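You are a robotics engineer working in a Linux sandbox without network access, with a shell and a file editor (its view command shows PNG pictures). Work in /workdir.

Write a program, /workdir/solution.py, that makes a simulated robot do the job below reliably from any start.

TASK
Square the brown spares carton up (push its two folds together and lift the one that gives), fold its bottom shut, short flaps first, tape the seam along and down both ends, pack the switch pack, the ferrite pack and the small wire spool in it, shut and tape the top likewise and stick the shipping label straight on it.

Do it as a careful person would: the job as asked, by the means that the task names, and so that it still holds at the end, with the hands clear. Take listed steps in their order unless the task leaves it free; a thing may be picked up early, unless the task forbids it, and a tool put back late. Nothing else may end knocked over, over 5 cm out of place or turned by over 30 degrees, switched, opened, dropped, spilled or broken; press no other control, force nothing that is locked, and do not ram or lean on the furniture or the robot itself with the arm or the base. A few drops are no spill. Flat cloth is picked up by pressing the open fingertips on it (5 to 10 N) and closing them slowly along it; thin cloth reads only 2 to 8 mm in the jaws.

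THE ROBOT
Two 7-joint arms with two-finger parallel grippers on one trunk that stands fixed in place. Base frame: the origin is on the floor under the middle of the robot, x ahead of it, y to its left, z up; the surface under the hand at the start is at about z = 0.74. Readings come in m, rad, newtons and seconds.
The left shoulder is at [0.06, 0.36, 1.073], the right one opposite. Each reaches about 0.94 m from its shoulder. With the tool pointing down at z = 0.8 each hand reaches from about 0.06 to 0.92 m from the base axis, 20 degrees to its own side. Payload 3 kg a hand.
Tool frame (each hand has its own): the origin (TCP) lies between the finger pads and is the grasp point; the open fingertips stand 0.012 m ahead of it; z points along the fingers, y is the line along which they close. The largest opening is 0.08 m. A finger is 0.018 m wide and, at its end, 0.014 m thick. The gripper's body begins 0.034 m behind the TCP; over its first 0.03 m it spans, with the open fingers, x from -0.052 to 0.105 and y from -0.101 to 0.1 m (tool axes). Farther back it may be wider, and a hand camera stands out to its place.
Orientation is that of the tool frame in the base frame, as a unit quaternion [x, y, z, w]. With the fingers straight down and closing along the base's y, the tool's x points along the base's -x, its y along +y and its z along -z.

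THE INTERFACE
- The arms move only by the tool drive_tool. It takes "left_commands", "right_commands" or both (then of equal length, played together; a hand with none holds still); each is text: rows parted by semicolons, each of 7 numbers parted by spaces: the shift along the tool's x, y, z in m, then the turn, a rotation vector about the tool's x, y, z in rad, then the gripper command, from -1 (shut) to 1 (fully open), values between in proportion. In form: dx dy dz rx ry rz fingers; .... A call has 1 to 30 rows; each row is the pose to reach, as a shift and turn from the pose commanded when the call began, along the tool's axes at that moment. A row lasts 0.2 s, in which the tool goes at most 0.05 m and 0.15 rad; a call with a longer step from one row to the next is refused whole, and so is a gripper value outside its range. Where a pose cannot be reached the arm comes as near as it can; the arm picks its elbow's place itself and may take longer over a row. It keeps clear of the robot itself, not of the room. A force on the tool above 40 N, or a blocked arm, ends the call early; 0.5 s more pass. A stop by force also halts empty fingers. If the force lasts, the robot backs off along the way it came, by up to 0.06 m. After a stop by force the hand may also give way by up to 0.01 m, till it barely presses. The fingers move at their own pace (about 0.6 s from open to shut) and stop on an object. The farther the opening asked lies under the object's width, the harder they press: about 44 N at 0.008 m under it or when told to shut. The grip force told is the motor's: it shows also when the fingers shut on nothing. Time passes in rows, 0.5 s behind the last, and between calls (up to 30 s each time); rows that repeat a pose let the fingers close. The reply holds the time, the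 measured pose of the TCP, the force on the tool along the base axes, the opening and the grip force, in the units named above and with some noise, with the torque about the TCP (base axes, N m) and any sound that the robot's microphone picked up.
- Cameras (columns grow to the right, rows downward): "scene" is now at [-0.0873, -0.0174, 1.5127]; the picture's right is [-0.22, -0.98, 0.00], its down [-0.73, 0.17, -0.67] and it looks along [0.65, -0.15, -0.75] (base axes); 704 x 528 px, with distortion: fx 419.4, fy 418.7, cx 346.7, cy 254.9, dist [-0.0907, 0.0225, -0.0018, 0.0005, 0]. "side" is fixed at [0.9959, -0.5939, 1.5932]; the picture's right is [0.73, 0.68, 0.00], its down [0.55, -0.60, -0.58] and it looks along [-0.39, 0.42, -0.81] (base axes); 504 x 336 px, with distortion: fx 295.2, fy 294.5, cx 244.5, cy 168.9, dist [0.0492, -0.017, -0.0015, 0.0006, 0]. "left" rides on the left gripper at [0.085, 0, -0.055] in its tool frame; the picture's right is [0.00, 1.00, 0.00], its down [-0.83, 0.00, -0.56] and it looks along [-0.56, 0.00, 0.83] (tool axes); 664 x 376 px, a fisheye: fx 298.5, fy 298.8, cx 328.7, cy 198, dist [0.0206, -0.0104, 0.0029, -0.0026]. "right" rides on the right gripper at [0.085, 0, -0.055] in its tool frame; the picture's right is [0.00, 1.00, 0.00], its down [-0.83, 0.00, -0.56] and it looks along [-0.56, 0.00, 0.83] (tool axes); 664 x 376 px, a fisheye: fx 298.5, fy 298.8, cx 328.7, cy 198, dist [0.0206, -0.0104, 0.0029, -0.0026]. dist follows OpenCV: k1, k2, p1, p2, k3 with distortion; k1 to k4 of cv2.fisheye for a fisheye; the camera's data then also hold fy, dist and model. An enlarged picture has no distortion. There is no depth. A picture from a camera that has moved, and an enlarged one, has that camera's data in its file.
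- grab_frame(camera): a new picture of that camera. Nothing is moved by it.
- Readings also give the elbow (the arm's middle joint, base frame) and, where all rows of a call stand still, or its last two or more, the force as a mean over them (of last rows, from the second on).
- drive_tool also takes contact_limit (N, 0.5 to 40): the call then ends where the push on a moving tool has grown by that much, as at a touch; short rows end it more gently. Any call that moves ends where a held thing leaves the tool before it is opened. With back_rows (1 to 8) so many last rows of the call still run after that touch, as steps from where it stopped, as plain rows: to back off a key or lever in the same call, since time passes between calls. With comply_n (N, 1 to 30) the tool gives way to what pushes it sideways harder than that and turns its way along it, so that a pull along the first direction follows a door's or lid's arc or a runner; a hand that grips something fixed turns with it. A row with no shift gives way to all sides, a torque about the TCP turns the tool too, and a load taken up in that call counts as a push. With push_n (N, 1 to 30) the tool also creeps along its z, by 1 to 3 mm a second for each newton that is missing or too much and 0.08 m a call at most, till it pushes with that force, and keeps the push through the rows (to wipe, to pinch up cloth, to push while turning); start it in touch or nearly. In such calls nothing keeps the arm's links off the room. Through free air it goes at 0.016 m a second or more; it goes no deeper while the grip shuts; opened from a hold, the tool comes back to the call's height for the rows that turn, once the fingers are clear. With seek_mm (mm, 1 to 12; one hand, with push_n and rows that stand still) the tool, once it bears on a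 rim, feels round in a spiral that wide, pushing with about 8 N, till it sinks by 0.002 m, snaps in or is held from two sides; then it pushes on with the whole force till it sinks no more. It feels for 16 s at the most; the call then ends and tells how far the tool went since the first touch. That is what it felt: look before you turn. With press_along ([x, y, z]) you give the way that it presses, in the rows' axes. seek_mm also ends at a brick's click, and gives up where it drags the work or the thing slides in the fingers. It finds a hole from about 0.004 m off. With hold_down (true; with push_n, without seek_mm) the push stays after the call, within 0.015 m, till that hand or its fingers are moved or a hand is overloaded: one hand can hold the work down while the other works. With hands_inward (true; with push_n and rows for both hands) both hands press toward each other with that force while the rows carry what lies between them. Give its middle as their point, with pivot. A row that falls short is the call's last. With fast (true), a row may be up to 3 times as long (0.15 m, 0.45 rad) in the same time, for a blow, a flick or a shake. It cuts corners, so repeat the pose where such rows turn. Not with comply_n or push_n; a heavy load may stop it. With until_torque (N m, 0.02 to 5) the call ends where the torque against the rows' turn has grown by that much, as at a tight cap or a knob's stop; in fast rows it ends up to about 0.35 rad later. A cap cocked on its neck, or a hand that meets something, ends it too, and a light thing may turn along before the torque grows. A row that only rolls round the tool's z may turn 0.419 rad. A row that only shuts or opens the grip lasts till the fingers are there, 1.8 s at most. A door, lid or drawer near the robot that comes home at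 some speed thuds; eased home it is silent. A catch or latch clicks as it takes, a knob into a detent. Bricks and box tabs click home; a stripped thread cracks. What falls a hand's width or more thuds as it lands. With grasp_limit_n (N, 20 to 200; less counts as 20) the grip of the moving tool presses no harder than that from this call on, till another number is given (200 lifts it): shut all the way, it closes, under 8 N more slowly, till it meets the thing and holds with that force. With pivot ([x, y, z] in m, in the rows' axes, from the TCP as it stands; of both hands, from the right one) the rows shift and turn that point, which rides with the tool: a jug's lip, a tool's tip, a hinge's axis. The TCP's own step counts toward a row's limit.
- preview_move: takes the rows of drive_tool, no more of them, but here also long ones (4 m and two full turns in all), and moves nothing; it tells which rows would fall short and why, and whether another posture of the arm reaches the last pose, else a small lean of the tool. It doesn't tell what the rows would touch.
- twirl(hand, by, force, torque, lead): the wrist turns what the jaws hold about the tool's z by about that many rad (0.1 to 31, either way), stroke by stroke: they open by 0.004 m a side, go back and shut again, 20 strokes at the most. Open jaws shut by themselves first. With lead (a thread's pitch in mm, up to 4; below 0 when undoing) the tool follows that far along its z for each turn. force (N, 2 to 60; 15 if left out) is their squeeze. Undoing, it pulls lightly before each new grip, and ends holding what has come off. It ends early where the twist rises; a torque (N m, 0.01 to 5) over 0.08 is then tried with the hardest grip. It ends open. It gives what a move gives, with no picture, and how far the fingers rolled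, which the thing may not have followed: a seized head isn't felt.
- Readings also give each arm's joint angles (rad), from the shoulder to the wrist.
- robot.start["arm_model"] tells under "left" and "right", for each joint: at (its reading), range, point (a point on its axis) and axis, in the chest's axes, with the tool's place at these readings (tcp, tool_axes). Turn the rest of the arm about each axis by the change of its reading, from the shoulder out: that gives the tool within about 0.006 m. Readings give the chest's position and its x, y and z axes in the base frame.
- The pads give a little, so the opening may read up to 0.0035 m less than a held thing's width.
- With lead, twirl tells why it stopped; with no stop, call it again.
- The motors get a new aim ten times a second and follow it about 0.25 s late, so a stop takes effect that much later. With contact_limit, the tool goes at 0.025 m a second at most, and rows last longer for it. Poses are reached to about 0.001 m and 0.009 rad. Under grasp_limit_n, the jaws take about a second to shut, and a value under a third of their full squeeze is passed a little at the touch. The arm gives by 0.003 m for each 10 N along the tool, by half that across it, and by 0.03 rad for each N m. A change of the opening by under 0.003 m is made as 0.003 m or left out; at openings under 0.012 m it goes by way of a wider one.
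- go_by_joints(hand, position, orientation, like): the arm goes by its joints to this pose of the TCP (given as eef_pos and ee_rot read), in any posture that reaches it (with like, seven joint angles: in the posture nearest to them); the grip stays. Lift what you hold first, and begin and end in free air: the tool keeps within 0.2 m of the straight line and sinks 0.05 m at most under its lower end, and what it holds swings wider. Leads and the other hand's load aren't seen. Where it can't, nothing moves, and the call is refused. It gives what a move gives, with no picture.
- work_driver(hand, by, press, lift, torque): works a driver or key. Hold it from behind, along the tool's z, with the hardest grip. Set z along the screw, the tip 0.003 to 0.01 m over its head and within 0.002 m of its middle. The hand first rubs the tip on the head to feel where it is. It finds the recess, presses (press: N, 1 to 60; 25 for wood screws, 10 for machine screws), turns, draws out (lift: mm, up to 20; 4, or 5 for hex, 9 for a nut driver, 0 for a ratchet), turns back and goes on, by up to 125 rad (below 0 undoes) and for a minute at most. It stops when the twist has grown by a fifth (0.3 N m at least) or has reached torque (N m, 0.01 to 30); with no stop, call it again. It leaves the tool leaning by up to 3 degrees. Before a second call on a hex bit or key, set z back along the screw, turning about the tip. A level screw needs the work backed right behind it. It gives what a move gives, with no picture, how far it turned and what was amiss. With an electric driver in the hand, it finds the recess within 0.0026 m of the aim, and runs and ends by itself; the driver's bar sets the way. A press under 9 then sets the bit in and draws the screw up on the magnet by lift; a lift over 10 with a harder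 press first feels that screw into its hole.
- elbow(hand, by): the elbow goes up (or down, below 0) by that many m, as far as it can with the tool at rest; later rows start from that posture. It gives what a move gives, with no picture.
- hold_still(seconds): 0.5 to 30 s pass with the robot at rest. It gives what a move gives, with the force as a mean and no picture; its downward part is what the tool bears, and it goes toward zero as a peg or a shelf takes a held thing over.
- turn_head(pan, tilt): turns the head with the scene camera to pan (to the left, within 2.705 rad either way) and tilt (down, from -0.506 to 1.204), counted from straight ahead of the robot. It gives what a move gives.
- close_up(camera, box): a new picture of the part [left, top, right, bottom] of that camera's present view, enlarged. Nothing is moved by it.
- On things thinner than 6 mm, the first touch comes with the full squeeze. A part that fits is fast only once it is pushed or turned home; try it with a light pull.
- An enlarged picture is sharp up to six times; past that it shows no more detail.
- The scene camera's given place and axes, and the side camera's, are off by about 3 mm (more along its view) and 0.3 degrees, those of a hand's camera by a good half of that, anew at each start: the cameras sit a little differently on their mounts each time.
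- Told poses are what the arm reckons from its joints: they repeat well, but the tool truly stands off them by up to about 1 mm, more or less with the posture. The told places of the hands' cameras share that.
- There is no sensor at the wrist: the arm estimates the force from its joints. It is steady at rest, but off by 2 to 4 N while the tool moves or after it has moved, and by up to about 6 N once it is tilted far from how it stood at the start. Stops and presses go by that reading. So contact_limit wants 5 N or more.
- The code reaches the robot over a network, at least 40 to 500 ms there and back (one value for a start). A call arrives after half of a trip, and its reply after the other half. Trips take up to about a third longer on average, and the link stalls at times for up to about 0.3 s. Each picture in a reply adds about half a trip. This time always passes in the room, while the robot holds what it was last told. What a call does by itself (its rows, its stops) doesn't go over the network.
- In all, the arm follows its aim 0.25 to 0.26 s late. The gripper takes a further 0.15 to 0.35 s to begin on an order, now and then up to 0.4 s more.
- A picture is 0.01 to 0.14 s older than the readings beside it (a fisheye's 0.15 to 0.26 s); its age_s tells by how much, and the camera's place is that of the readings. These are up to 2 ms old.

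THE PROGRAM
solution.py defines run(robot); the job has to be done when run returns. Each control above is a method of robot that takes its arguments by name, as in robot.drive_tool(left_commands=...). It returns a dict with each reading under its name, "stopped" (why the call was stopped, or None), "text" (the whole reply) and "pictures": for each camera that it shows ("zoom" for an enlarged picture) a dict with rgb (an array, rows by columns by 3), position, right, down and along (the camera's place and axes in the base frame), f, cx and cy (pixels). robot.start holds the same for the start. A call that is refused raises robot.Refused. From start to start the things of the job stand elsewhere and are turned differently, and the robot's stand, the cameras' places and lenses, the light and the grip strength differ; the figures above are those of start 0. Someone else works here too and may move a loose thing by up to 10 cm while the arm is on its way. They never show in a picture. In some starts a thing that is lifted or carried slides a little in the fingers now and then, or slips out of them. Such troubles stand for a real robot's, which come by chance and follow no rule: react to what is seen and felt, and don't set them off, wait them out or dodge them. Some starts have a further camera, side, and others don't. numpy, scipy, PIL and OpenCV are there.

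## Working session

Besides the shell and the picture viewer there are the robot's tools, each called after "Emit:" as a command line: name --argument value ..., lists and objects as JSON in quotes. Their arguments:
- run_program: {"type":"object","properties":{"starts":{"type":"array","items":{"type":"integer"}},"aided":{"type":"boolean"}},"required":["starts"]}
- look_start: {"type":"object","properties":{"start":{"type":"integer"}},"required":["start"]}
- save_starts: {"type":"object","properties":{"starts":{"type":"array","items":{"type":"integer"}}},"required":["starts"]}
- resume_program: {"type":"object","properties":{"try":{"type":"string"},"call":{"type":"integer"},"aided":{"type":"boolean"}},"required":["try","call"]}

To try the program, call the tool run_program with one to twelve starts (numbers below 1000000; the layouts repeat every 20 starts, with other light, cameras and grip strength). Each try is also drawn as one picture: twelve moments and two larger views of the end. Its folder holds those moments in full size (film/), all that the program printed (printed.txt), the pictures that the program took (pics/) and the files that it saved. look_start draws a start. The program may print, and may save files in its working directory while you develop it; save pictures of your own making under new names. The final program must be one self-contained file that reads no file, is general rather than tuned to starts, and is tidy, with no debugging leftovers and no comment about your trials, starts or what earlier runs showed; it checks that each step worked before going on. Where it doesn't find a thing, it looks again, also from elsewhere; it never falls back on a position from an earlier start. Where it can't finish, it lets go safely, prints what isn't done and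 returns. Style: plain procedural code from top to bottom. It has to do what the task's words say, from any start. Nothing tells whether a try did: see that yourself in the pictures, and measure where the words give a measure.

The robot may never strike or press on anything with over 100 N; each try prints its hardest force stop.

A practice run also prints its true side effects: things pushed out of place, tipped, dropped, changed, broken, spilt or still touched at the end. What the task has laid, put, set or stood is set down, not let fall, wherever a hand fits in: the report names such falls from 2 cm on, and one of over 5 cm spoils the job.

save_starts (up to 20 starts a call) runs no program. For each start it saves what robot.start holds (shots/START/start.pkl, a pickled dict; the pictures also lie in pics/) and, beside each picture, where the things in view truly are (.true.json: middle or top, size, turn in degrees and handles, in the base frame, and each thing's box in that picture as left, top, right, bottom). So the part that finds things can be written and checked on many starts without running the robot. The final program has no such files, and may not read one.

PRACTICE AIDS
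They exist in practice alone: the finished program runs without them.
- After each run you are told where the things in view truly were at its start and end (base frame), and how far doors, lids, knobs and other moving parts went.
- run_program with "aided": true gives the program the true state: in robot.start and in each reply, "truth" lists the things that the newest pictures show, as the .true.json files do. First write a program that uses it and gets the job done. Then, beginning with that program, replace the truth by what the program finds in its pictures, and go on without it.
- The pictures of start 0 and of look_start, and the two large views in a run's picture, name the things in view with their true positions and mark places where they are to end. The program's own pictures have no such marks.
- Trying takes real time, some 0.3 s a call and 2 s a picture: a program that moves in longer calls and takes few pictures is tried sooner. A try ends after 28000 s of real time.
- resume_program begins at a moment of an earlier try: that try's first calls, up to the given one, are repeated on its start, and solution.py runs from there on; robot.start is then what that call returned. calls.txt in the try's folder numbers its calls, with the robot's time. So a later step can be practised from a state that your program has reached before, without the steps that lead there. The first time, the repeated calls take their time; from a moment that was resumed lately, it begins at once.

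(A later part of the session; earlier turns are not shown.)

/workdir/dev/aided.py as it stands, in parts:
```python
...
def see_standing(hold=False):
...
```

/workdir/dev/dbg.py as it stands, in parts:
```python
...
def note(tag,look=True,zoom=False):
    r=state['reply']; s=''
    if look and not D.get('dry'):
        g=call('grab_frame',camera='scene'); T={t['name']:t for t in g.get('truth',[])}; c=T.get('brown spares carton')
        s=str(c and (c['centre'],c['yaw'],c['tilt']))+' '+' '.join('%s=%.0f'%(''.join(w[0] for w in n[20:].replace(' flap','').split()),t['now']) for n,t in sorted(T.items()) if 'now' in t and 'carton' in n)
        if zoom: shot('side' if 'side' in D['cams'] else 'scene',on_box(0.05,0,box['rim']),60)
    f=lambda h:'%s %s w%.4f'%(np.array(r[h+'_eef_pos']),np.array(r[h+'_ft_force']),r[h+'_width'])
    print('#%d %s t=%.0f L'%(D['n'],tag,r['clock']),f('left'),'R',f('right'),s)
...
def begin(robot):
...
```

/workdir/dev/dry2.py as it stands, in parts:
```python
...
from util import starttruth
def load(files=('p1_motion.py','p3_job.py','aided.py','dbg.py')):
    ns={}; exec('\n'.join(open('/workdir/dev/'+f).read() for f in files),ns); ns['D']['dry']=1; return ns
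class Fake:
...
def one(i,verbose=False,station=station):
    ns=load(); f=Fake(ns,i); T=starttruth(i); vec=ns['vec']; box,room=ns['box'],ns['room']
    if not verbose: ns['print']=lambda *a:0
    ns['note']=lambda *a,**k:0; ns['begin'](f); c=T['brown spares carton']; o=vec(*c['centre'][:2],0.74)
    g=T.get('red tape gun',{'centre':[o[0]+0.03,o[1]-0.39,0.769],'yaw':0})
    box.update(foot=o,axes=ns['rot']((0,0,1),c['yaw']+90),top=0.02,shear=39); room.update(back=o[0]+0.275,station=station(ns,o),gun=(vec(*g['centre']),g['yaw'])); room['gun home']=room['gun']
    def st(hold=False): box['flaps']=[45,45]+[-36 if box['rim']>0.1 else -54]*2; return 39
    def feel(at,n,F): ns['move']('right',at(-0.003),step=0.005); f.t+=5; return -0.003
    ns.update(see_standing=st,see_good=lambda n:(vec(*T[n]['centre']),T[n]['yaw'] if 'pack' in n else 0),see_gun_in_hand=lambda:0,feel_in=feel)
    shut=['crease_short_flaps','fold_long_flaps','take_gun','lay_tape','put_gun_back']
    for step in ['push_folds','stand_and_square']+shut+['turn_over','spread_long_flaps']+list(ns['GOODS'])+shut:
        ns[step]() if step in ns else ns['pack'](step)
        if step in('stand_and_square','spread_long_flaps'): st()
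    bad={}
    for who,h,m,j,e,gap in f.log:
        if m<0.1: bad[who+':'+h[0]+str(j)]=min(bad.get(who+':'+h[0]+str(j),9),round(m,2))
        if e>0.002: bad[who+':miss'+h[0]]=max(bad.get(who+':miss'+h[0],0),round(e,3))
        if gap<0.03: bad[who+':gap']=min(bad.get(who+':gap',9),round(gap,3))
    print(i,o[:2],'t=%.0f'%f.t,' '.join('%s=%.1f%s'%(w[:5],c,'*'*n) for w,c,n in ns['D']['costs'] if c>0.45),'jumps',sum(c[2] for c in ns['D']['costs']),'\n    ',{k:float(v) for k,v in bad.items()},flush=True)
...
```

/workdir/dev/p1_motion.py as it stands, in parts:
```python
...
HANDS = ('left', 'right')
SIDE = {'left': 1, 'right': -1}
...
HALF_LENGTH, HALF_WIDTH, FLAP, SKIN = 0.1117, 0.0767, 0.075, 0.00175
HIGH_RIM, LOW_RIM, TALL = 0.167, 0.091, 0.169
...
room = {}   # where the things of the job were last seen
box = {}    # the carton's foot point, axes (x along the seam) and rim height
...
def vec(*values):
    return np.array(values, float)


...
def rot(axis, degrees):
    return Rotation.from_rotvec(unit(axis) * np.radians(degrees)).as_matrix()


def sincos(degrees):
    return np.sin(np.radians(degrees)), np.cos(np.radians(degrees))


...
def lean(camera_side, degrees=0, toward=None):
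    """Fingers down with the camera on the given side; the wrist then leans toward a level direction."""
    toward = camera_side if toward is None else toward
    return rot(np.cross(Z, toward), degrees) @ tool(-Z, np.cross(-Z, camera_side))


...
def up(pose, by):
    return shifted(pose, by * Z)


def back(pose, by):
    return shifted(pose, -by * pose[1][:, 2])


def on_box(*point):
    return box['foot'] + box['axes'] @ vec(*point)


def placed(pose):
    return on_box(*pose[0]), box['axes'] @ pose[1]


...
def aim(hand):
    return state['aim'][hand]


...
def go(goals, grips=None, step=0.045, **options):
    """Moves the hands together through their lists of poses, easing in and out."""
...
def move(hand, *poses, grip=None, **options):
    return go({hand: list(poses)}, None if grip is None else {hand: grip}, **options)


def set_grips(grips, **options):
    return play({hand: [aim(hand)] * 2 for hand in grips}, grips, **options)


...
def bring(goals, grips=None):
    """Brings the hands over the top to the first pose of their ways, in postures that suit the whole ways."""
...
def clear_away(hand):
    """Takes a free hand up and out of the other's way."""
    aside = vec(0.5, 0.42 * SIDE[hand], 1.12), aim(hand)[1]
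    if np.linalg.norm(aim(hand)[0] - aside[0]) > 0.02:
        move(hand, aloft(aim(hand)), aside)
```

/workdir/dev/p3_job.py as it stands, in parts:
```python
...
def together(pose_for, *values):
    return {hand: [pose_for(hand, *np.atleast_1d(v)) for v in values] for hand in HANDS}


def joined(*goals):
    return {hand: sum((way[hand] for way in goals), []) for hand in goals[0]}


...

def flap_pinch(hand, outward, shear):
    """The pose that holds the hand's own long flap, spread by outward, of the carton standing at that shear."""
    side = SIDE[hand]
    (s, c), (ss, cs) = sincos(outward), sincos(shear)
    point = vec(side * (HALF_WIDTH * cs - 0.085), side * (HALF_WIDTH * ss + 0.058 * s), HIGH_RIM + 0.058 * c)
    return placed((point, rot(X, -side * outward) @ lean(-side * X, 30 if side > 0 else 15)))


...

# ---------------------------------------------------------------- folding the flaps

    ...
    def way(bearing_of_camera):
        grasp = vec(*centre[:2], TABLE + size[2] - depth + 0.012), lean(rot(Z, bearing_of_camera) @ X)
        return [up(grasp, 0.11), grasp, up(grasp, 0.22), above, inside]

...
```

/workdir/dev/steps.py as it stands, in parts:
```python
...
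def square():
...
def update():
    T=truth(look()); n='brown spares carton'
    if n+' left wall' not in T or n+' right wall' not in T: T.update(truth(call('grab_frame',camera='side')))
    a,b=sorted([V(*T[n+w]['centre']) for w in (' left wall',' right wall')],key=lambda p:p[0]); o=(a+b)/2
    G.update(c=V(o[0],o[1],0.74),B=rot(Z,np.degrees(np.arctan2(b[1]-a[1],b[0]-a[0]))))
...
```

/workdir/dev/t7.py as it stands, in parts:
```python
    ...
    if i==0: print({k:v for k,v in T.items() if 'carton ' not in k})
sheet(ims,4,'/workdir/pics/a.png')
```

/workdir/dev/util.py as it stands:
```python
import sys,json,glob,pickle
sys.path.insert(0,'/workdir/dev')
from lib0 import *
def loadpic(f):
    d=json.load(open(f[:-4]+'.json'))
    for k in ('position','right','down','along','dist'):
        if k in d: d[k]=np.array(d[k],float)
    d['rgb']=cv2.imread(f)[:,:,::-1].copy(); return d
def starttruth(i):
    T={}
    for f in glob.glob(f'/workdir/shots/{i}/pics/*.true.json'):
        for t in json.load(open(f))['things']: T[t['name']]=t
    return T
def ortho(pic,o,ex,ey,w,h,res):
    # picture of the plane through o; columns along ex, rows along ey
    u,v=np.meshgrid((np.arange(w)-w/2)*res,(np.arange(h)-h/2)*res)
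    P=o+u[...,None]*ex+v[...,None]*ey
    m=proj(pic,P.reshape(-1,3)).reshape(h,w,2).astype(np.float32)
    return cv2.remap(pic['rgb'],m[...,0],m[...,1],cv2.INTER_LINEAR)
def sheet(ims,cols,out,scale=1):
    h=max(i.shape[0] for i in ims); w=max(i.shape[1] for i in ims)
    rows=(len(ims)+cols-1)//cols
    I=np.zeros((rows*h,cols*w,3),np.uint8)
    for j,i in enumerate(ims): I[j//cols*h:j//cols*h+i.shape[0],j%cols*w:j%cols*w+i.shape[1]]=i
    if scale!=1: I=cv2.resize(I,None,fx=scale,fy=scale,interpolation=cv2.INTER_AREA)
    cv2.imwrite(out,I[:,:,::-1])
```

View /workdir/start0/pics/000_scene.png

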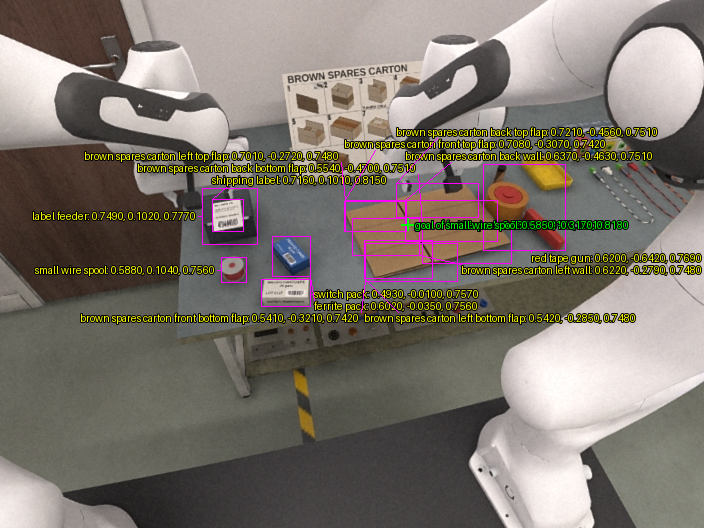

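```bash
cd /workdir/dev; cat steps.py
```

```text
H=0.0767; L=0.1117; HANDS=('left','right')
def up(p,d): return p[0]+d*Z,p[1]
def back(p,d): return p[0]-d*p[1][:,2],p[1]
def cmd(h): return S['cmd'][h]
def W(*p): return G['c']+G['B']@V(*p)
def placed(p): return W(*p[0]),G['B']@p[1]
def grips(gl,gr): return play({h:[cmd(h)]*2 for h in HANDS},{'left':gl,'right':gr})
def sync():
    for h in HANDS: S['cmd'][h]=pose(h)
def flap(out,a,r,along=0.0):
    s,c=sc(a); short=abs(out[0])>0.5
    hinge=(G['rim']-0.004*short)*Z+out*(L if short else H)+along*(Y if short else X)
    n=c*out+s*Z
    return hinge+r*(c*Z-s*out)+0.00175*n,n
def tip(P,n,R):
    d=R.T@(-n); return P-R@V(0.008*np.tanh(4*d[0]),0,0.012),R

def edge(y,z,side,l):
    R=lean(side*Y,l); return placed((V(0,y,z)-R@V(-0.0088,0,0.012),R))
def open_up():
    go({'left':edge(0.12,0.07,1,0),'right':edge(-0.272,0.07,-1,0)},{'left':-1,'right':-1})
    go({'left':edge(0.12,0.003,1,6),'right':edge(-0.27,0.008,-1,4)},step=0.015)
    def at(t):
        s,c=sc(t); d=np.interp(t,[10,40],[0,0.003])+max(0,0.034-0.068*c/max(s,0.1))
        return edge(0.105+d,0.003,1,6),edge(-0.105-0.15*c-np.interp(t,[10,40],[0,0.002]),0.003+0.15*s,-1,4)
    go({'left':at(2)[0],'right':at(2)[1]},step=0.004); show('clamp')
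    for A in (np.arange(3,31,1.5),range(33,61,3),range(63,94,3),range(88,54,-5)):
        play({'left':[at(t)[0] for t in A],'right':[at(t)[1] for t in A]}); show(A[-1]); look()
    mv('right',cmd('right')[0]+G['B']@V(0,-0.05,0),step=0.02)
    go({'left':up(cmd('left'),0.2),'right':up(cmd('right'),0.15)})

def stand_up(c,yaw):
    B=G['B']; T=truth(look()); f=T['brown spares carton back bottom flap']; th=T['brown spares carton left wall']['now']
    B=rot(Z,T['brown spares carton']['yaw']+90)
    off=0.085; P=V(*f['pivot'])+B@V(-0.057,off,0)
    RV=lean(Y,30); Rp=lambda a:B@rot(Y,a-90)@RV
    mv('right',V(0.45,-0.5,1.05))
    mv('left',P+B@V(-0.05,0.03,0.10),Rp(50),0.3)
    mv('left',P+B@V(-0.05,0.0,0.005),Rp(35)); joints('left')
    mv('left',P,step=0.02)
    mv('left',P+V(0.02,0,0.08),grip=-1,step=0.012); show(); look()
    mv('left',P+V(0.07,0.03,0.20),B@RV,step=0.03); show(); look()
    G.update(c=c,B=rot(Z,yaw),rim=0.167,th=th)
    s,k=sc(th); at=lambda z:placed(((H*k-off,H*s,z),lean(-X,30)))
    mv('left',*at(0.29),step=0.03); mv('left',*at(0.245),step=0.02); mv('left',*at(0.21),contact_limit=5); show(); look()
    G['r']=pose('left')[0][2]-0.74-0.167; print('pinch radius',G['r']); joints('left')

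def square():
    th=G['th']; r=G['r']; off=0.085
    R={1:lean(-X,30),-1:lean(X,15)}
    def fl(side,a,t):
        s,c=sc(a); st,ct=sc(t); q=r if side>0 else 0.056
        return placed(((side*(H*ct-off),side*(H*st+q*s),0.167+q*c),rot(X,-side*a)@R[side]))
    mv('right',W(0.05,-0.2,0.33),G['B']@lean(-Y,0),0.6)
    mv('right',*up(fl(-1,0,th),0.06)); mv('right',*fl(-1,0,th),step=0.02); joints('right')
    grip('right',-1); show(); look()
    def seq(Ls):
        go({'left':[fl(1,*a) for a in Ls],'right':[fl(-1,*a) for a in Ls]},step=0.012); show(Ls[-1]); look()
    seq([(a,th+a*0.4) for a in range(10,41,10)]+[(40,t) for t in range(75,138,10)]+[(40,137)])
    seq([(40,t) for t in range(130,89,-10)]+[(a,90) for a in range(50,81,10)]+[(a,90) for a in (70,60,50,44)])
    grips(-0.3,-0.3)
    go({h:[back(cmd(h),0.05),up(back(cmd(h),0.05),0.06)] for h in HANDS}); look()

def close_flaps():
    B=G['B']; rim=G['rim']
    n=unit(V(-1,1,0)); RL=lean(n,35); RR=lean(-n,8)
    r=lambda a:np.interp(a,[0,80],[0.062,0.052])
    tl=lambda a:placed(touch(*flap(-X,a,r(a)),RL)); trr=lambda a:placed(touch(*flap(X,a,r(a)),RR))
    if rim<0.1: repose('left',*tl(-15),[0.2,0.0,0.2,2.4,0.9,0.6,-1.0]); repose('right',*trr(-15),[-0.2,0.4,0.4,1.9,0.1,1.1,-2.2])
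    go({'left':up(tl(-15),0.06),'right':up(trr(-15),0.06)},{'left':-1,'right':-1})
    go({'left':tl(-15),'right':trr(-15)},step=0.02)
    A=list(range(-10,91,5))+[90]
    play({'left':[tl(a) for a in A],'right':[trr(a) for a in A]}); show('short'); look()
    go({'left':[tl(a) for a in (75,55,35)],'right':[trr(a) for a in (75,55,35)]},step=0.015); look()
    go({'left':up(tl(35),0.06),'right':up(trr(35),0.06)})

def press(h,n=8,d=-Z,rows=8):
    R=cmd(h)[1]; r=play({h:[cmd(h)]*rows},push_n=n,press_along=[float(v) for v in R.T@d],hold_down=True)
    S['cmd'][h]=(pose(h)[0],R); keep(); return r
def long_flaps(a0=-65):
    B=G['B']; rim=G['rim']
    RL=lean(Y,45); RR=lean(-Y,35)
    tl=lambda a:placed(tip(*flap(Y,a,np.interp(a,[-50,45,90],[0.066,0.056,0.03]),-0.04),RL))
    p=tl(a0)[0]
    mv('left',p+B@V(0,0.05,0.09),B@RL,grip=1); joints('left')
    RA=lean(-Y,21,-X); hold=lambda h:placed((V(0.068,-0.042,rim-0.002+h)-RA@V(0,-0.03,0.012),RA))
    repose('right',*hold(0.11),[-0.9,0.6,1.3,2.54,-1.3,0.6,-0.15]); look()
    mv('right',*hold(0.08),0.5); mv('right',*hold(0.02),step=0.015); mv('right',*hold(-0.002),step=0.01); show('hold'); look(); joints('right')
    go({'left':[(p+B@V(0,0.03,0.01),None),(p+B@V(0,0.015,0),None)]},step=0.025); joints('left')
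    play({'left':[tl(a) for a in range(a0,86,5)]}); show('left flap'); joints('left')
    press('left',6); show(); look()
    mv('right',*hold(0.09))
    trr=lambda a:placed(tip(*flap(-Y,a,np.interp(a,[-50,45,90],[0.066,0.056,0.04]),0.04),RR))
    p=trr(a0)[0]; go({'right':[placed(((0.04,-0.17,rim+0.12),RR)),(p+B@V(0,-0.03,0.02),B@RR),(p+B@V(0,-0.015,0),B@RR)]},{'right':0},step=0.03)
    play({'right':[trr(a) for a in range(a0,86,5)]}); press('right',6); show('right flap'); look(); joints('right')
    take_over()
def take_over():
    update(); go({'left':[holder(-0.04,0.045,0.004),holder(-0.04,0.02,0.008,10),holder(-0.045,0,0.008,20),holder(-0.045,0,0.002,20)]},step=0.008); show('over'); look()
    press('left',9); show('both'); joints('left')
    go({'right':[up(cmd('right'),0.01),(cmd('right')[0]+G['B']@V(0,-0.05,0.10),None)]}); show(); update()
def holder(u,v,h,yaw=0): return placed(tip(V(u,v,G['rim']+0.00175+h),Z,rot(Z,yaw)@lean(Y,45)))

PT=V(-0.042,-0.017,0); RT=tool(-Z,Y); ROLLER=V(0.1425,-0.051,-0.001)
def gunpose(P,beta):
    R=gunR(-X,beta); return placed((P+R@(G.get('PT',PT)-ROLLER),R@G.get('RT',RT)))
def in_hand(tag=''):
    m=handle_tilt(call('grab_frame',camera='right')['pictures']['right']); print('  tilt',tag,m,S['r']['right_width'])
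    G['RT']=RT@rot(Y,-m[0]); G['PT']=V(G['PT'][0],G['PT'][1],0.0116+m[1]*np.cos(np.radians(m[0])))
def gun_truth():
    call('grab_frame',camera='right'); t=truth(call('close_up',camera='right',box=[180,0,480,376])).get('red tape gun')
    print('   gun',t and (t['centre'],t['yaw'],t['tilt'])); return t
def update():
    T=truth(look()); n='brown spares carton'
    if n+' left wall' not in T or n+' right wall' not in T: T.update(truth(call('grab_frame',camera='side')))
    a,b=sorted([V(*T[n+w]['centre']) for w in (' left wall',' right wall')],key=lambda p:p[0]); o=(a+b)/2
    G.update(c=V(o[0],o[1],0.74),B=rot(Z,np.degrees(np.arctan2(b[1]-a[1],b[0]-a[0]))))
def fetch_gun(near,yaw):
    Rg=rot(Z,yaw); G['PT']=V(-0.046,-0.017,0.7566-0.769); G['RT']=RT; P=near+Rg@G['PT']; R=Rg@RT
    repose('right',P,R,[-0.3,0.3,0.1,2.1,0,0.9,0]); mv('right',P+0.08*Z,R,0.3); mv('right',P+0.01*Z,step=0.02); mv('right',P,step=0.004); grip('right',-1,grasp_limit_n=200); show()
    mv('right',P+0.03*Z,step=0.01); mv('right',P+0.2*Z,step=0.03); show()
    go({'right':[gunpose(V(0.14,-0.1,G['rim']+0.07),0),gunpose(V(0.15,0,G['rim']+0.05),-10)]},step=0.03); show(); joints('right'); in_hand()
def feel(at,n,F,ds):
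    mv('right',*at(ds[0]),step=0.01); f0=force('right')
    for d in ds[1:]:
        mv('right',*at(d),step=0.005); f=(force('right')-f0)@n; print('   feel %.4f %.1f'%(d,f))
        if f>F: break
    return d
def tape(b0=-15):
    rim=G['rim']; xw=L+0.00175+0.012; top=rim+0.00175+0.012; z=rim-0.05
    mv('right',*gunpose(V(xw+0.015,0,rim+0.02),b0))
    d=feel(lambda d:gunpose(V(xw+d,0,z),b0),X,5,[0.01,0.003,0.001,-0.001,-0.003,-0.005,-0.007,-0.009]); show('far'); joints('right'); gz()
    go({'right':[gunpose(V(xw+d,0,rim-0.01),b0),gunpose(V(xw+d,0,top+0.01),b0),gunpose(V(0.1,0,top+0.014),-10)]},step=0.008); show('over'); gz()
    d=feel(lambda d:gunpose(V(0.1,0,top+d),-10),Z,8,[0.012,0.002,-0.001,-0.003,-0.005,-0.007,-0.009]); look()
    mv('left',cmd('left')[0]+0.015*Z,step=0.008); go({'left':[holder(-0.04,0.06,0.015),holder(-0.04,0.06,0.002)]},step=0.015); press('left',9); show(); look()
    go({'right':[gunpose(V(0,0,top+d),0),gunpose(V(-0.095,0,top+d),30)]},step=0.008); show('along'); look(); joints('right'); b=55
    go({'right':[gunpose(V(-0.108,0,top+d),35),gunpose(V(-xw-0.004,0,top+0.003),45),gunpose(V(-xw-0.01,0,rim),b),gunpose(V(-xw-0.01,0,z),b)]},step=0.008); show('near'); joints('right')
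    d=feel(lambda d:gunpose(V(-xw-d,0,z),b),-X,4,[0.009,0.003,0.001,-0.001,-0.003,-0.005,-0.007,-0.009]); zoom('scene',W(-L,0,rim),50)
    for b in (46,42,38,34,30):
        r=mv('right',*gunpose(V(-xw-d-0.002,0,z),b),step=0.005); show(b)
        if 'snap' in r['text'] or np.linalg.norm(force('right'))>15: break
    mv('right',*gunpose(V(-xw-0.03,0,z),b),step=0.008); mv('right',*gunpose(V(-xw-0.03,-0.03,rim+0.04),30),step=0.02); zoom('scene',W(-L,0,rim),60); gz(W(0,0,rim)); look()
def regrip(centre):
    p,R=pose('right'); G['PT']=RT@R.T@(p-V(*centre)); print('PT',G['PT'])
def gz(P=None,half=60): zoom('side',W(0.1,0,G['rim']) if P is None else P,half)
def gt(tag):
    r=call('grab_frame',camera='right'); t=truth(r).get('red tape gun'); m=handle_tilt(r['pictures']['right'])
    p,R=pose('right'); Rg=R@G['RT'].T; rol=G['B'].T@(p+Rg@(ROLLER-G['PT'])-G['c'])
    print('#%d'%S['n'],tag,'F',force('right'),'w',S['r']['right_width'],'nominal roller',(rol-V(-L-0.00175,0,G['rim'])).round(4),'gun off',t and (V(*t['centre'])-(p-Rg@G['PT'])).round(4),t and t['tilt'],m)

def rock(P,n,R):
    s=np.sign(-R[:,0]@n)*0.0088; e=unit(R[:,0]-n*(R[:,0]@n)); return P+s*e-R@V(s,0,0.012),R
SIDE={'left':1,'right':-1}
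def flip(c1=None,yaw1=None,sq=0.003,tilt=12):
    TALL=0.169; c0=G['c']; yaw0=np.degrees(np.arctan2(G['B'][1,0],G['B'][0,0]))
    c1=c0 if c1 is None else c1; yaw1=yaw0 if yaw1 is None else yaw1
    def at(h,phi,w,lift,gap):
        n=SIDE[h]*Y; p,R=rock(V(-0.04,0,w-TALL/2)+n*(H+0.00175+gap),n,lean(n,90-tilt+2*tilt*phi/180+1e-3)); T=rot(Y,phi); s,c=sc(phi)
        B=rot(Z,yaw0+(yaw1-yaw0)*phi/180); o=c0+(c1-c0)*phi/180
        return o+B@(T@p+(abs(s)*(L+0.00175)+abs(c)*TALL/2+lift)*Z),B@T@R
    w0,w1=0.15,0.088
    def two(Ls,**k): return go({h:[at(h,*a) for a in Ls] for h in HANDS},**k)
    go({h:at(h,0,w0,0.1,0.05) for h in HANDS},{h:1 for h in HANDS}); joints('left'); joints('right')
    two([(0,w0,0,0.04),(0,w0,0,0.012)],step=0.03); show()
    two([(0,w0,0,-sq)],step=0.005); show('squeeze'); look()
    two([(a,w0,0.015,-sq) for a in range(0,91,10)],step=0.025); show(90); look()
    two([(90,w0,-0.001,-sq)],step=0.006); show('down')
    two([(90,w0,0,0.008),(90,w1,0,0.008)],step=0.012); look()
    two([(90,w1,0,-sq)],step=0.005); show('squeeze')
    two([(a,w1,0.015,-sq) for a in range(90,181,10)],step=0.025); show(180); look(); joints('left'); joints('right')
    two([(180,w1,-0.001,-sq)],step=0.006); show('down'); look()
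    two([(180,w1,0,0.01),(180,w1,0.03,0.04),(180,w1,0.15,0.06)],step=0.02); G['rim']=0.091; update()
def return_gun(near,yaw):
    Rg=rot(Z,yaw); P=near+Rg@G['PT']; R=Rg@G['RT']
    go({'right':[gunpose(V(-0.1,-0.15,G['rim']+0.05),20),(P+0.2*Z,R),(P+0.02*Z,R)]},step=0.04); mv('right',P,step=0.005); show('gun down')
    grip('right',0.1); mv('right',P+0.15*Z)

def spread(to=105):
    def at(h,a):
        out=SIDE[h]*Y; P,n=flap(out,-a,0.056); return placed(tip(P-0.0035*n,-n,lean(out,np.interp(a,[0,90],[22,10]))))
    repose('left',*at('left',-15),[0.3,0.2,0.1,2.1,0.5,0.7,-1.1]); repose('right',*at('right',-15),[-0.2,0.3,0.4,2.1,0,0.9,-1.2])
    go({h:up(at(h,-15),0.08) for h in HANDS},{h:-1 for h in HANDS}); joints('left'); joints('right')
    go({h:at(h,-15) for h in HANDS},step=0.02)
    play({h:[at(h,a) for a in list(range(-10,to+1,5))+[to]] for h in HANDS}); show('spread'); look()
    go({h:[at(h,to-25),at(h,to-50),up(at(h,to-50),0.12)] for h in HANDS},step=0.02); look()
def yaw_of(R): return np.degrees(np.arctan2(R[1,0],R[0,0]))
def wrap(a,m=360): return (a+m/2)%m-m/2
def turn_to(h,p,cam,**k):
    # fingers down, camera toward the bearing cam; turns the way that keeps the wrist's roll in range
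    p0,R0=cmd(h); q7=S['r'][h+'_joint angles'][6]; d=wrap(cam-yaw_of(R0))
    d=min((d,d-360,d+360),key=lambda d:abs(q7+SIDE[h]*np.radians(d)+0.78))
    n=int(abs(d)//60)+1; R1=lean(rot(Z,yaw_of(R0))@X,0)
    return go({h:[(p0+(p-p0)*i/n,rot(Z,d*i/n)@mix((p0,R0),(p0,R1),i/n)[1]) for i in range(1,n+1)]},**k)
def pack_one(h,t,u,depth,z):
    c=V(*t['centre']); top=c[2]+t['size'][2]/2; P=V(c[0],c[1],top-depth+0.012)
    cam=180+wrap(t['yaw'],180) if t['size'][0]>0.06 else 180
    turn_to(h,V(c[0],c[1],0.99),cam,grips={h:0.9}); joints(h)
    mv(h,P+0.04*Z); mv(h,P,step=0.015); grip(h,-1,grasp_limit_n=20); show('gripped')
    mv(h,P+0.02*Z,step=0.01); mv(h,V(c[0],c[1],0.99)); show('lifted')
    turn_to(h,W(u,0,0.25),yaw_of(G['B'])+(180 if u>0 else 0)); joints(h); call('grab_frame',camera=h)
    mv(h,W(u,0,0.09),step=0.03)
    for k in np.arange(0.08,z-0.001,-0.004):
        mv(h,W(u,0,k),step=0.006); show(k)
        if force(h)[2]>22: break
    look(); print(truth(call('grab_frame',camera=h)).get(t['name']))
    grip(h,0.7); mv(h,W(u,0,0.25)); print(truth(call('grab_frame',camera=h)).get(t['name'])); look()
```

```bash
cd /workdir/dev; cat > t9.py <<'E'
from util import *
ims=[]
for i in range(20):
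    p=loadpic(f'/workdir/shots/{i}/pics/000_scene.png'); c=np.array(starttruth(i)['brown spares carton']['centre'])
    im=ortho(p,np.array([c[0]+0.05,c[1]+0.0,0.75]),np.array([0,-1,0.]),np.array([-1,0,0.]),400,200,0.003)
    cv2.putText(im,str(i),(3,14),0,0.5,(255,255,0)); ims.append(im)
sheet(ims,4,'/workdir/pics/a.png')
E
python3 t9.py; ls ../shots/0/pics ../shots/1/pics; for i in $(seq 0 19); do ls ../shots/$i/pics | grep -c side.png; done | tr '\n' ' '
```

```text
../shots/0/pics:
000_left.json
000_left.png
000_left.true.json
000_right.json
000_right.png
000_right.true.json
000_scene.json
000_scene.png
000_scene.true.json
000_side.json
000_side.png
000_side.true.json

../shots/1/pics:
000_left.json
000_left.png
000_left.true.json
000_right.json
000_right.png
000_right.true.json
000_scene.json
000_scene.png
000_scene.true.json
000_side.json
000_side.png
000_side.true.json
1 1 1 1 1 1 1 1 1 1 1 1 1 1 1 1 1 1 1 1 
```

View /workdir/pics/a.png

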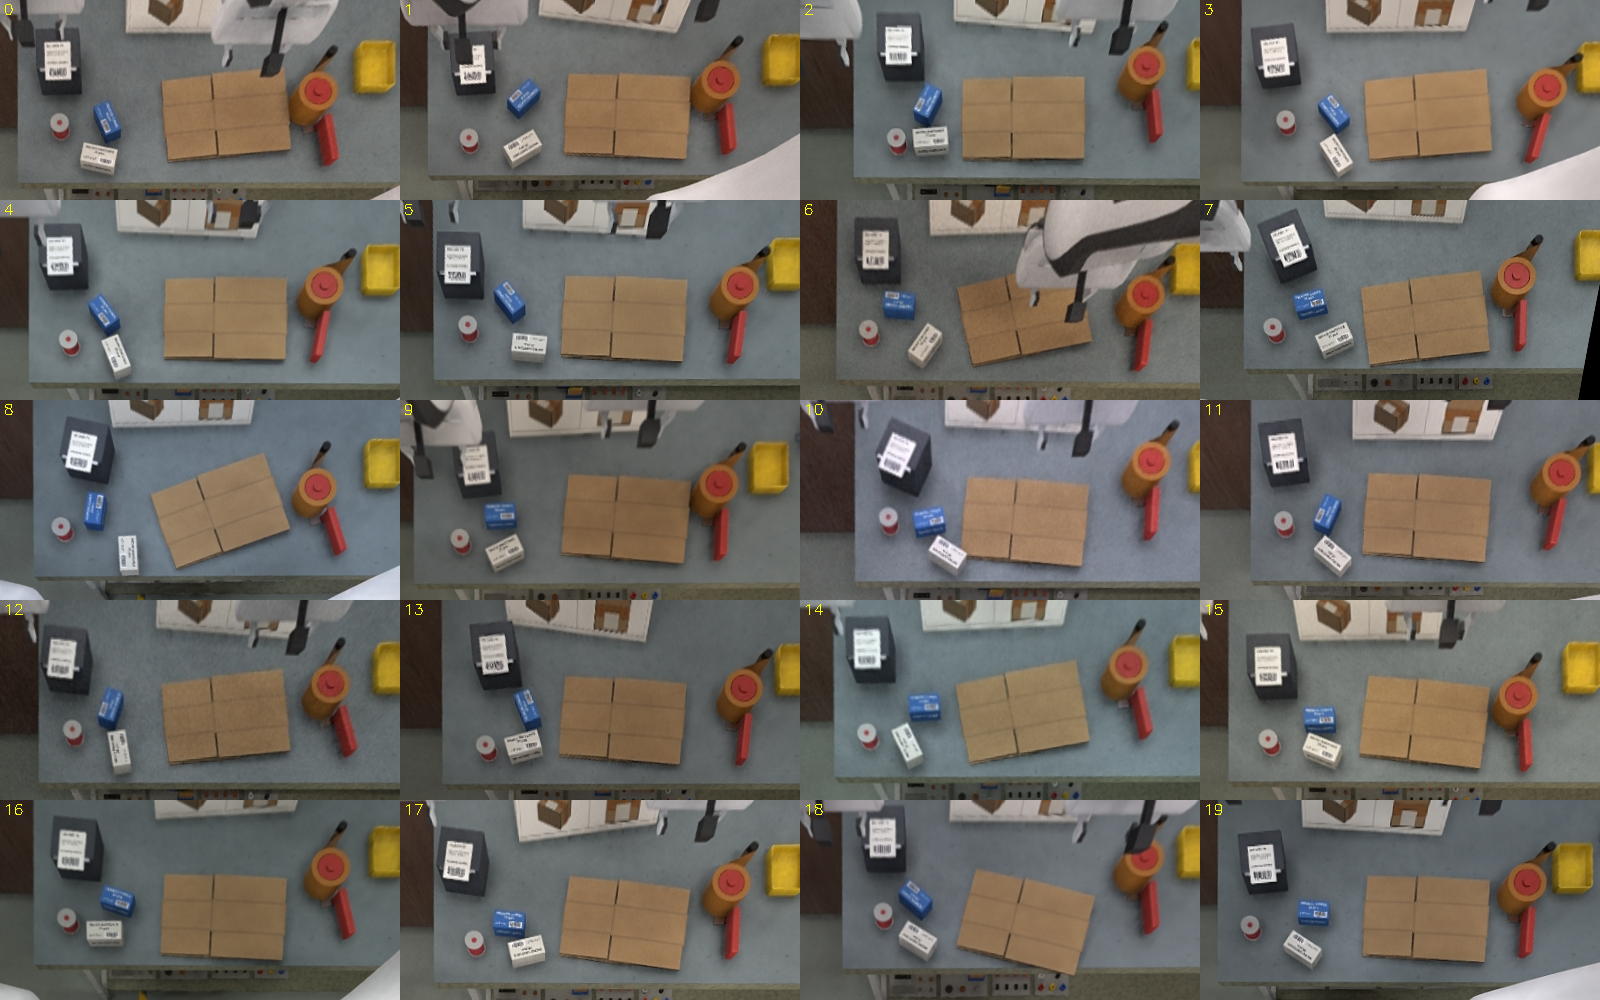

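```bash
cd /workdir/dev; python3 - <<'E'
s=open('p3_job.py').read()
a=s.index('def flap_pinch'); b=s.index('# ---------------------------------------------------------------- folding the flaps')
new='''def flap_pinch(hand, outward, shear, leaning=None):
    """The pose that holds the hand's own long flap, spread by outward, of the carton standing at that shear."""
    side = SIDE[hand]
    (s, c), (ss, cs) = sincos(outward), sincos(shear)
    point = vec(side * (HALF_WIDTH * cs - 0.085), side * (HALF_WIDTH * ss + 0.058 * s), HIGH_RIM + 0.058 * c)
    leaning = {'left': 30, 'right': 15}[hand] if leaning is None else leaning
    return placed((point, rot(X, -side * outward) @ lean(-side * X, leaning)))


def stand_up():
    """Takes the opened carton by its upper long flap and stands it on its top flaps."""
    shear, axes = box['shear'], box['axes']
    s, c = sincos(shear)
    pinch = on_box(-0.0455 - 0.057, 0.085 - 0.15 * c, 0.005 + 0.15 * s)
    pitched = [axes @ rot(Y, pitch - 90) @ lean(Y) for pitch in (45, 35, 60)]
    taking = [(pinch + axes @ vec(-0.05, 0.03, 0.10), pitched[0]), (pinch + axes @ vec(-0.05, 0, 0.005), pitched[1]),
              (pinch, pitched[1]), (pinch + vec(0.02, 0, 0.08), pitched[1]), (pinch + vec(0.07, 0.03, 0.20), rot(Z, -30) @ pitched[2])]
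    box.update(room['station'], rim=HIGH_RIM)
    standing = flap_pinch('left', 0, shear, 0)
    clear_away('right')
    bring({'left': taking + [up(standing, 0.065), standing]}, {'left': 0.5})
    move('left', taking[1])
    move('left', taking[2], step=0.02)
    note('at flap')
    move('left', taking[3], grip=-1, step=0.012)
    note('lifted')
    move('left', taking[4], up(standing, 0.065), step=0.03)
    move('left', up(standing, 0.012), step=0.02)
    note('hanging')
    move('left', up(standing, -0.015), contact_limit=5)
    set_grips({'left': 0.3})
    move('left', up(standing, 0.07), step=0.02)
    box['top'] = HIGH_RIM + FLAP
    note('standing')


def square_up():
    """Holds both long flaps and bends the carton past square, so that it springs back square."""
    shear = see_standing()
    holding = together(flap_pinch, (0, shear))
    bending = together(flap_pinch, *[(a, shear + 0.4 * a) for a in (10, 20, 30, 40)], *[(40, t) for t in range(75, 138, 10)], (40, 137))
    spreading = together(flap_pinch, *[(40, t) for t in range(130, 89, -10)], *[(a, 90) for a in (50, 60, 70, 80, 70, 60, 50, 44)])
    bring(joined({hand: [up(way[0], 0.06)] for hand, way in holding.items()}, holding, bending, spreading), {'left': 0.4, 'right': 0.4})
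    go(holding, step=0.02)
    set_grips({'left': -1, 'right': -1})
    note('pinched')
    go(bending, step=0.012)
    note('bent')
    go(spreading, step=0.012)
    set_grips({'left': -0.3, 'right': -0.3})
    go({hand: [back(aim(hand), 0.05), up(back(aim(hand), 0.05), 0.06)] for hand in HANDS})
    note('squared')


'''
open('p3_job.py','w').write(s[:a]+new+s[b:])
s=open('p1_motion.py').read()
s=s.replace("aside = vec(0.5, 0.42 * SIDE[hand], 1.12), aim(hand)[1]","aside = vec(0.5, box['foot'][1] / 2 + 0.47 * SIDE[hand], 1.12), aim(hand)[1]")
open('p1_motion.py','w').write(s)
s=open('dry2.py').read()
s=s.replace("'stand_and_square']+shut","'stand_up','square_up']+shut").replace("step in('stand_and_square',","step in('square_up',")
open('dry2.py','w').write(s)
E
export OMP_NUM_THREADS=1; (time python3 dry2.py 0 1 2 3 4 5 6 7 8 9 > /tmp/a.txt 2>&1) & python3 dry2.py 10 11 12 13 14 15 16 17 18 19 > /tmp/b.txt 2>&1; wait; cat /tmp/a.txt /tmp/b.txt
```

```text
0 [ 0.625 -0.314] t=550 squar=3.5** take_=0.7* take_=0.6* jumps 10 
     {'bring:gap': 0.024, 'square_up:gap': 0.026, 'square_up:l5': -0.17, 'lay_tape:r4': 0.06, 'feel:r4': 0.08}
1 [ 0.511 -0.291] t=551 squar=6.2** take_=0.5* jumps 10 
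     {'bring:gap': 0.023, 'square_up:gap': 0.026, 'square_up:l5': -0.35, 'bring:missl': 0.049}
2 [ 0.657 -0.102] t=558 squar=1.5** take_=0.9* take_=0.6* jumps 11 
     {'bring:gap': 0.024, 'square_up:gap': 0.026, 'square_up:l5': 0.05, 'lay_tape:r4': 0.03, 'feel:r4': 0.07, 'bring:missl': 0.006}
3 [ 0.474 -0.203] t=551 squar=6.4** jumps 10 
     {'bring:gap': 0.013, 'square_up:gap': 0.026, 'square_up:l5': -0.31}
4 [ 0.624 -0.135] t=551 squar=2.4** take_=1.4* pack=3.6 take_=1.0* jumps 10 
     {'bring:gap': -0.015, 'square_up:gap': 0.026, 'square_up:l5': -0.07, 'lay_tape:r4': -0.04, 'feel:r4': -0.0, 'bring:missl': 0.012, 'pack:gap': -0.017}
5 [ 0.666 -0.215] t=541 squar=2.7** jumps 9 
     {'bring:gap': 0.022, 'square_up:gap': 0.026, 'square_up:l5': -0.09}
6 [ 0.616 -0.208] t=547 squar=3.4** take_=0.7* pack=0.5 take_=0.6* jumps 9 
     {'bring:gap': 0.023, 'square_up:gap': 0.026, 'square_up:l5': -0.17, 'lay_tape:r4': 0.07, 'feel:r4': 0.09, 'pack:gap': 0.026}
7 [ 0.522 -0.044] t=541 squar=1.9* take_=1.4* take_=1.0* jumps 10 
     {'bring:gap': 0.009, 'square_up:gap': 0.026, 'square_up:l5': -0.03, 'lay_tape:r4': -0.04, 'feel:r4': -0.0}
8 [ 0.452 -0.062] t=554 squar=6.4** take_=1.1* take_=0.9* jumps 12 
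     {'bring:l2': 0.04, 'bring:gap': 0.005, 'square_up:l2': -0.27, 'square_up:gap': 0.026, 'square_up:l1': -0.06, 'bring:l1': -0.01, 'lay_tape:r4': -0.0, 'feel:r4': 0.02}
9 [ 0.581 -0.181] t=540 squar=3.1** take_=1.0* pack=5.9 take_=0.7* jumps 8 
     {'bring:gap': -0.034, 'square_up:gap': 0.026, 'square_up:l5': -0.14, 'bring:missr': 0.003, 'lay_tape:r4': 0.02, 'feel:r4': 0.05, 'bring:missl': 0.048, 'pack:gap': -0.037}
10 [ 0.666 -0.152] t=549 squar=1.8* take_=0.5 pack=0.8* jumps 9 
     {'bring:gap': -0.028, 'square_up:gap': 0.026, 'square_up:l5': 0.0, 'lay_tape:r4': 0.09}
11 [ 0.528 -0.166] t=549 squar=3.4* take_=1.1* take_=0.8* jumps 9 
     {'bring:gap': -0.038, 'square_up:gap': 0.026, 'square_up:l5': -0.16, 'bring:missr': 0.002, 'lay_tape:r4': 0.01, 'feel:r4': 0.03, 'pack:gap': 0.027}
12 [ 0.669 -0.155] t=548 squar=2.0** take_=0.5 pack=34.5* jumps 9 
     {'bring:gap': 0.02, 'square_up:gap': 0.026, 'square_up:l5': -0.02, 'bring:missr': 0.005, 'pack:missr': 0.021, 'pack:gap': 0.001, 'pack:r4': -1.13, 'bring:r4': -1.43}
13 [ 0.628 -0.036] t=545 squar=1.1** take_=0.9 take_=0.7 jumps 11 
     {'bring:gap': 0.025, 'square_up:gap': 0.026, 'lay_tape:r4': 0.01, 'feel:r4': 0.04}
14 [ 0.608 -0.108] t=542 squar=2.0** take_=1.5* take_=1.0* jumps 10 
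     {'bring:gap': 0.024, 'square_up:gap': 0.026, 'square_up:l5': -0.02, 'lay_tape:r4': -0.05, 'feel:r4': -0.01}
15 [ 0.619 -0.082] t=546 squar=1.6** take_=1.5* take_=1.0* jumps 11 
     {'bring:gap': 0.025, 'square_up:gap': 0.026, 'square_up:l5': 0.03, 'lay_tape:r4': -0.05, 'feel:r4': -0.01}
16 [ 0.479 -0.062] t=543 stand=0.5* squar=8.6* take_=1.4* take_=1.0* jumps 10 
     {'bring:gap': 0.011, 'square_up:gap': 0.026, 'square_up:l5': -0.48, 'lay_tape:r4': -0.04, 'feel:r4': -0.01}
17 [ 0.622 -0.168] t=548 squar=2.6* take_=1.1* pack=1.3 take_=0.8* jumps 9 
     {'bring:gap': -0.037, 'square_up:gap': 0.026, 'square_up:l5': -0.09, 'lay_tape:r4': 0.0, 'feel:r4': 0.03, 'pack:gap': 0.009}
18 [ 0.586 -0.245] t=552 squar=3.0* take_=0.7* take_=0.6* jumps 10 
     {'bring:gap': -0.062, 'square_up:gap': 0.026, 'square_up:l5': -0.12, 'lay_tape:r4': 0.07, 'feel:r4': 0.09}
19 [ 0.476 -0.219] t=565 squar=6.4** pack=0.9 jumps 12 
     {'bring:gap': 0.013, 'square_up:gap': 0.026, 'square_up:l2': -0.32, 'pack:gap': 0.018}
real	0m56.717s
user	0m56.097s
sys	0m0.151s
```

```bash
cd /workdir/dev; python3 - <<'E'
s=open('p3_job.py').read()
s=s.replace("""    spreading = together(flap_pinch, *[(40, t) for t in range(130, 89, -10)], *[(a, 90) for a in (50, 60, 70, 80, 70, 60, 50, 44)])
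""","""    spreading = together(flap_pinch, *[(40, t) for t in range(130, 89, -10)], (30, 90), (20, 90))
""")
open('p3_job.py','w').write(s)
s=open('dry2.py').read()
s=s.replace("'stand_up','square_up']+shut","'stand_up','square_up','spread_long_flaps']+shut").replace("step in('square_up',","step in(").replace("('spread_long_flaps')","('spread_long_flaps',)")
open('dry2.py','w').write(s)
E
cat > t10.py <<'E'
import dry2,sys,itertools,numpy as np
ns=dry2.load(); ns['print']=lambda *a:0; ns['note']=lambda *a,**k:0; globals().update({k:v for k,v in ns.items() if k not in('print',) and not k.startswith('__')})
class Stop(Exception): pass
out={}
def br(goals,grips=None):
    out['c']=ns['_plan'](goals,len(goals)==1)[0]; raise Stop
ns['bring']=br; ns['see_standing']=lambda *a:39
f=dry2.Fake(ns,0)
def cost(step,rim,cx,cy,yaw):
    begin(f); box.update(foot=vec(cx,cy,0.74),axes=rot(Z,yaw),rim=rim,top=rim+(0.01 if step in('take_gun','turn_over') else 0.075),flaps=[45,45,-54,-54]); room.update(back=cx+0.27,gun=(vec(cx+0.02,cy-0.36,0.769),0))
    try: ns[step]()
    except Stop: return out['c']
S=[('square_up',HIGH_RIM),('spread_long_flaps',HIGH_RIM),('crease_short_flaps',HIGH_RIM),('fold_long_flaps',HIGH_RIM),('take_gun',HIGH_RIM),('turn_over',HIGH_RIM),('crease_short_flaps',LOW_RIM),('fold_long_flaps',LOW_RIM),('take_gun',LOW_RIM)]
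for cx in map(float,sys.argv[1:]):
  for cy in (-0.05,-0.15,-0.25):
    for yaw in (0,12,24):
        print(cx,cy,'%2d'%yaw,' '.join('%4.1f'%cost(*s,cx,cy,yaw) for s in S),flush=True)
E
export OMP_NUM_THREADS=1; python3 t10.py 0.485 0.53 > /tmp/a.txt 2>&1 & python3 t10.py 0.57 0.61 > /tmp/b.txt 2>&1; wait; cat /tmp/a.txt /tmp/b.txt
```

```text
0.485 -0.05  0  0.8  0.0  0.1  0.2  2.4  0.1  0.2  0.9  1.9
0.485 -0.05 12  0.9  0.0  0.1  0.4  2.3  0.2  0.2  0.7  1.6
0.485 -0.05 24  0.8  0.0  0.1  0.7  0.9  0.4  0.2  0.8  0.6
0.485 -0.15  0  0.7  0.0  0.1  0.2  6.0  0.1  0.1  0.3  3.4
0.485 -0.15 12  0.8  0.0  0.1  0.2  2.0  0.1  0.1  0.3  1.7
0.485 -0.15 24  0.7  0.0  0.1  0.4  0.5  0.5  0.1  0.5  0.3
0.485 -0.25  0  0.7  0.0  0.1  0.2  2.8  0.1  0.1  0.3  2.3
0.485 -0.25 12  0.8  0.0  0.1  0.4  0.7  0.1  0.1  0.3  0.7
0.485 -0.25 24  0.8  0.0  0.2  0.4  0.0  1.2  0.2  0.5  0.0
0.53 -0.05  0  0.7  0.0  0.1  0.2  1.0  0.1  0.1  0.2  0.7
0.53 -0.05 12  0.9  0.0  0.1  0.3  1.1  0.1  0.1  0.3  0.7
0.53 -0.05 24  0.8  0.0  0.1  0.4  0.2  0.2  0.1  0.4  0.1
0.53 -0.15  0  0.7  0.0  0.1  0.2  2.7  0.1  0.1  0.3  1.8
0.53 -0.15 12  0.7  0.0  0.1  0.2  1.0  0.1  0.1  0.3  0.7
0.53 -0.15 24  0.8  0.0  0.2  0.3  0.1  0.2  0.1  0.4  0.0
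0.53 -0.25  0  0.7  0.0  0.1  0.2  1.6  0.1  0.1  0.3  1.3
0.53 -0.25 12  0.8  0.0  0.1  0.3  0.3  0.1  0.1  0.3  0.2
0.53 -0.25 24  1.1  0.0  0.2  0.4  0.0  0.7  0.2  0.5  0.0
0.57 -0.05  0  0.7  0.0  0.1  0.2  0.5  0.1  0.1  0.3  0.3
0.57 -0.05 12  0.7  0.0  0.1  0.2  0.4  0.1  0.1  0.2  0.2
0.57 -0.05 24  4.0  0.0  0.2  0.2 93.8  0.1  0.1  0.3 83.0
0.57 -0.15  0  0.7  0.0  0.1  0.2  1.4  0.1  0.1  0.3  0.9
0.57 -0.15 12  0.7  0.0  0.1  0.2  0.4  0.1  0.1  0.3  0.2
0.57 -0.15 24  0.8  0.0  0.3  0.3  0.4  0.1  0.1  0.4  0.3
0.57 -0.25  0  0.7  0.0  0.0  0.2  0.9  0.1  0.0  0.3  0.6
0.57 -0.25 12  0.8  0.0  0.1  0.3  0.0  0.1  0.1  0.3  0.0
0.57 -0.25 24  1.5  0.0  0.2  0.5  0.2  0.3  0.2  0.5  0.2
0.61 -0.05  0  0.7  0.0  0.2  0.1  0.2  0.1  0.1  0.2  0.1
0.61 -0.05 12  0.8  0.0  1.3  0.1 100.6  0.1  0.2  0.2 170.9
0.61 -0.05 24 102.0  0.0 36.7  0.2 100.4  0.1  0.8  0.3 100.4
0.61 -0.15  0  0.7  0.0  0.1  0.2  0.6  0.1  0.1  0.2  0.3
0.61 -0.15 12  0.7  0.0  0.1  0.2 12.2  0.1  0.1  0.3  6.5
0.61 -0.15 24 103.8  0.0  0.4  0.3 100.1  0.1  0.3  0.4 100.2
0.61 -0.25  0  0.7  0.0  0.0  0.2  0.3  0.1  0.0  0.3  0.2
0.61 -0.25 12  0.9  0.0  0.1  0.3  8.7  0.1  0.1  0.3 12.1
0.61 -0.25 24 104.2  0.0  0.4  0.5 100.1  0.2  0.3  0.5 148.2
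```

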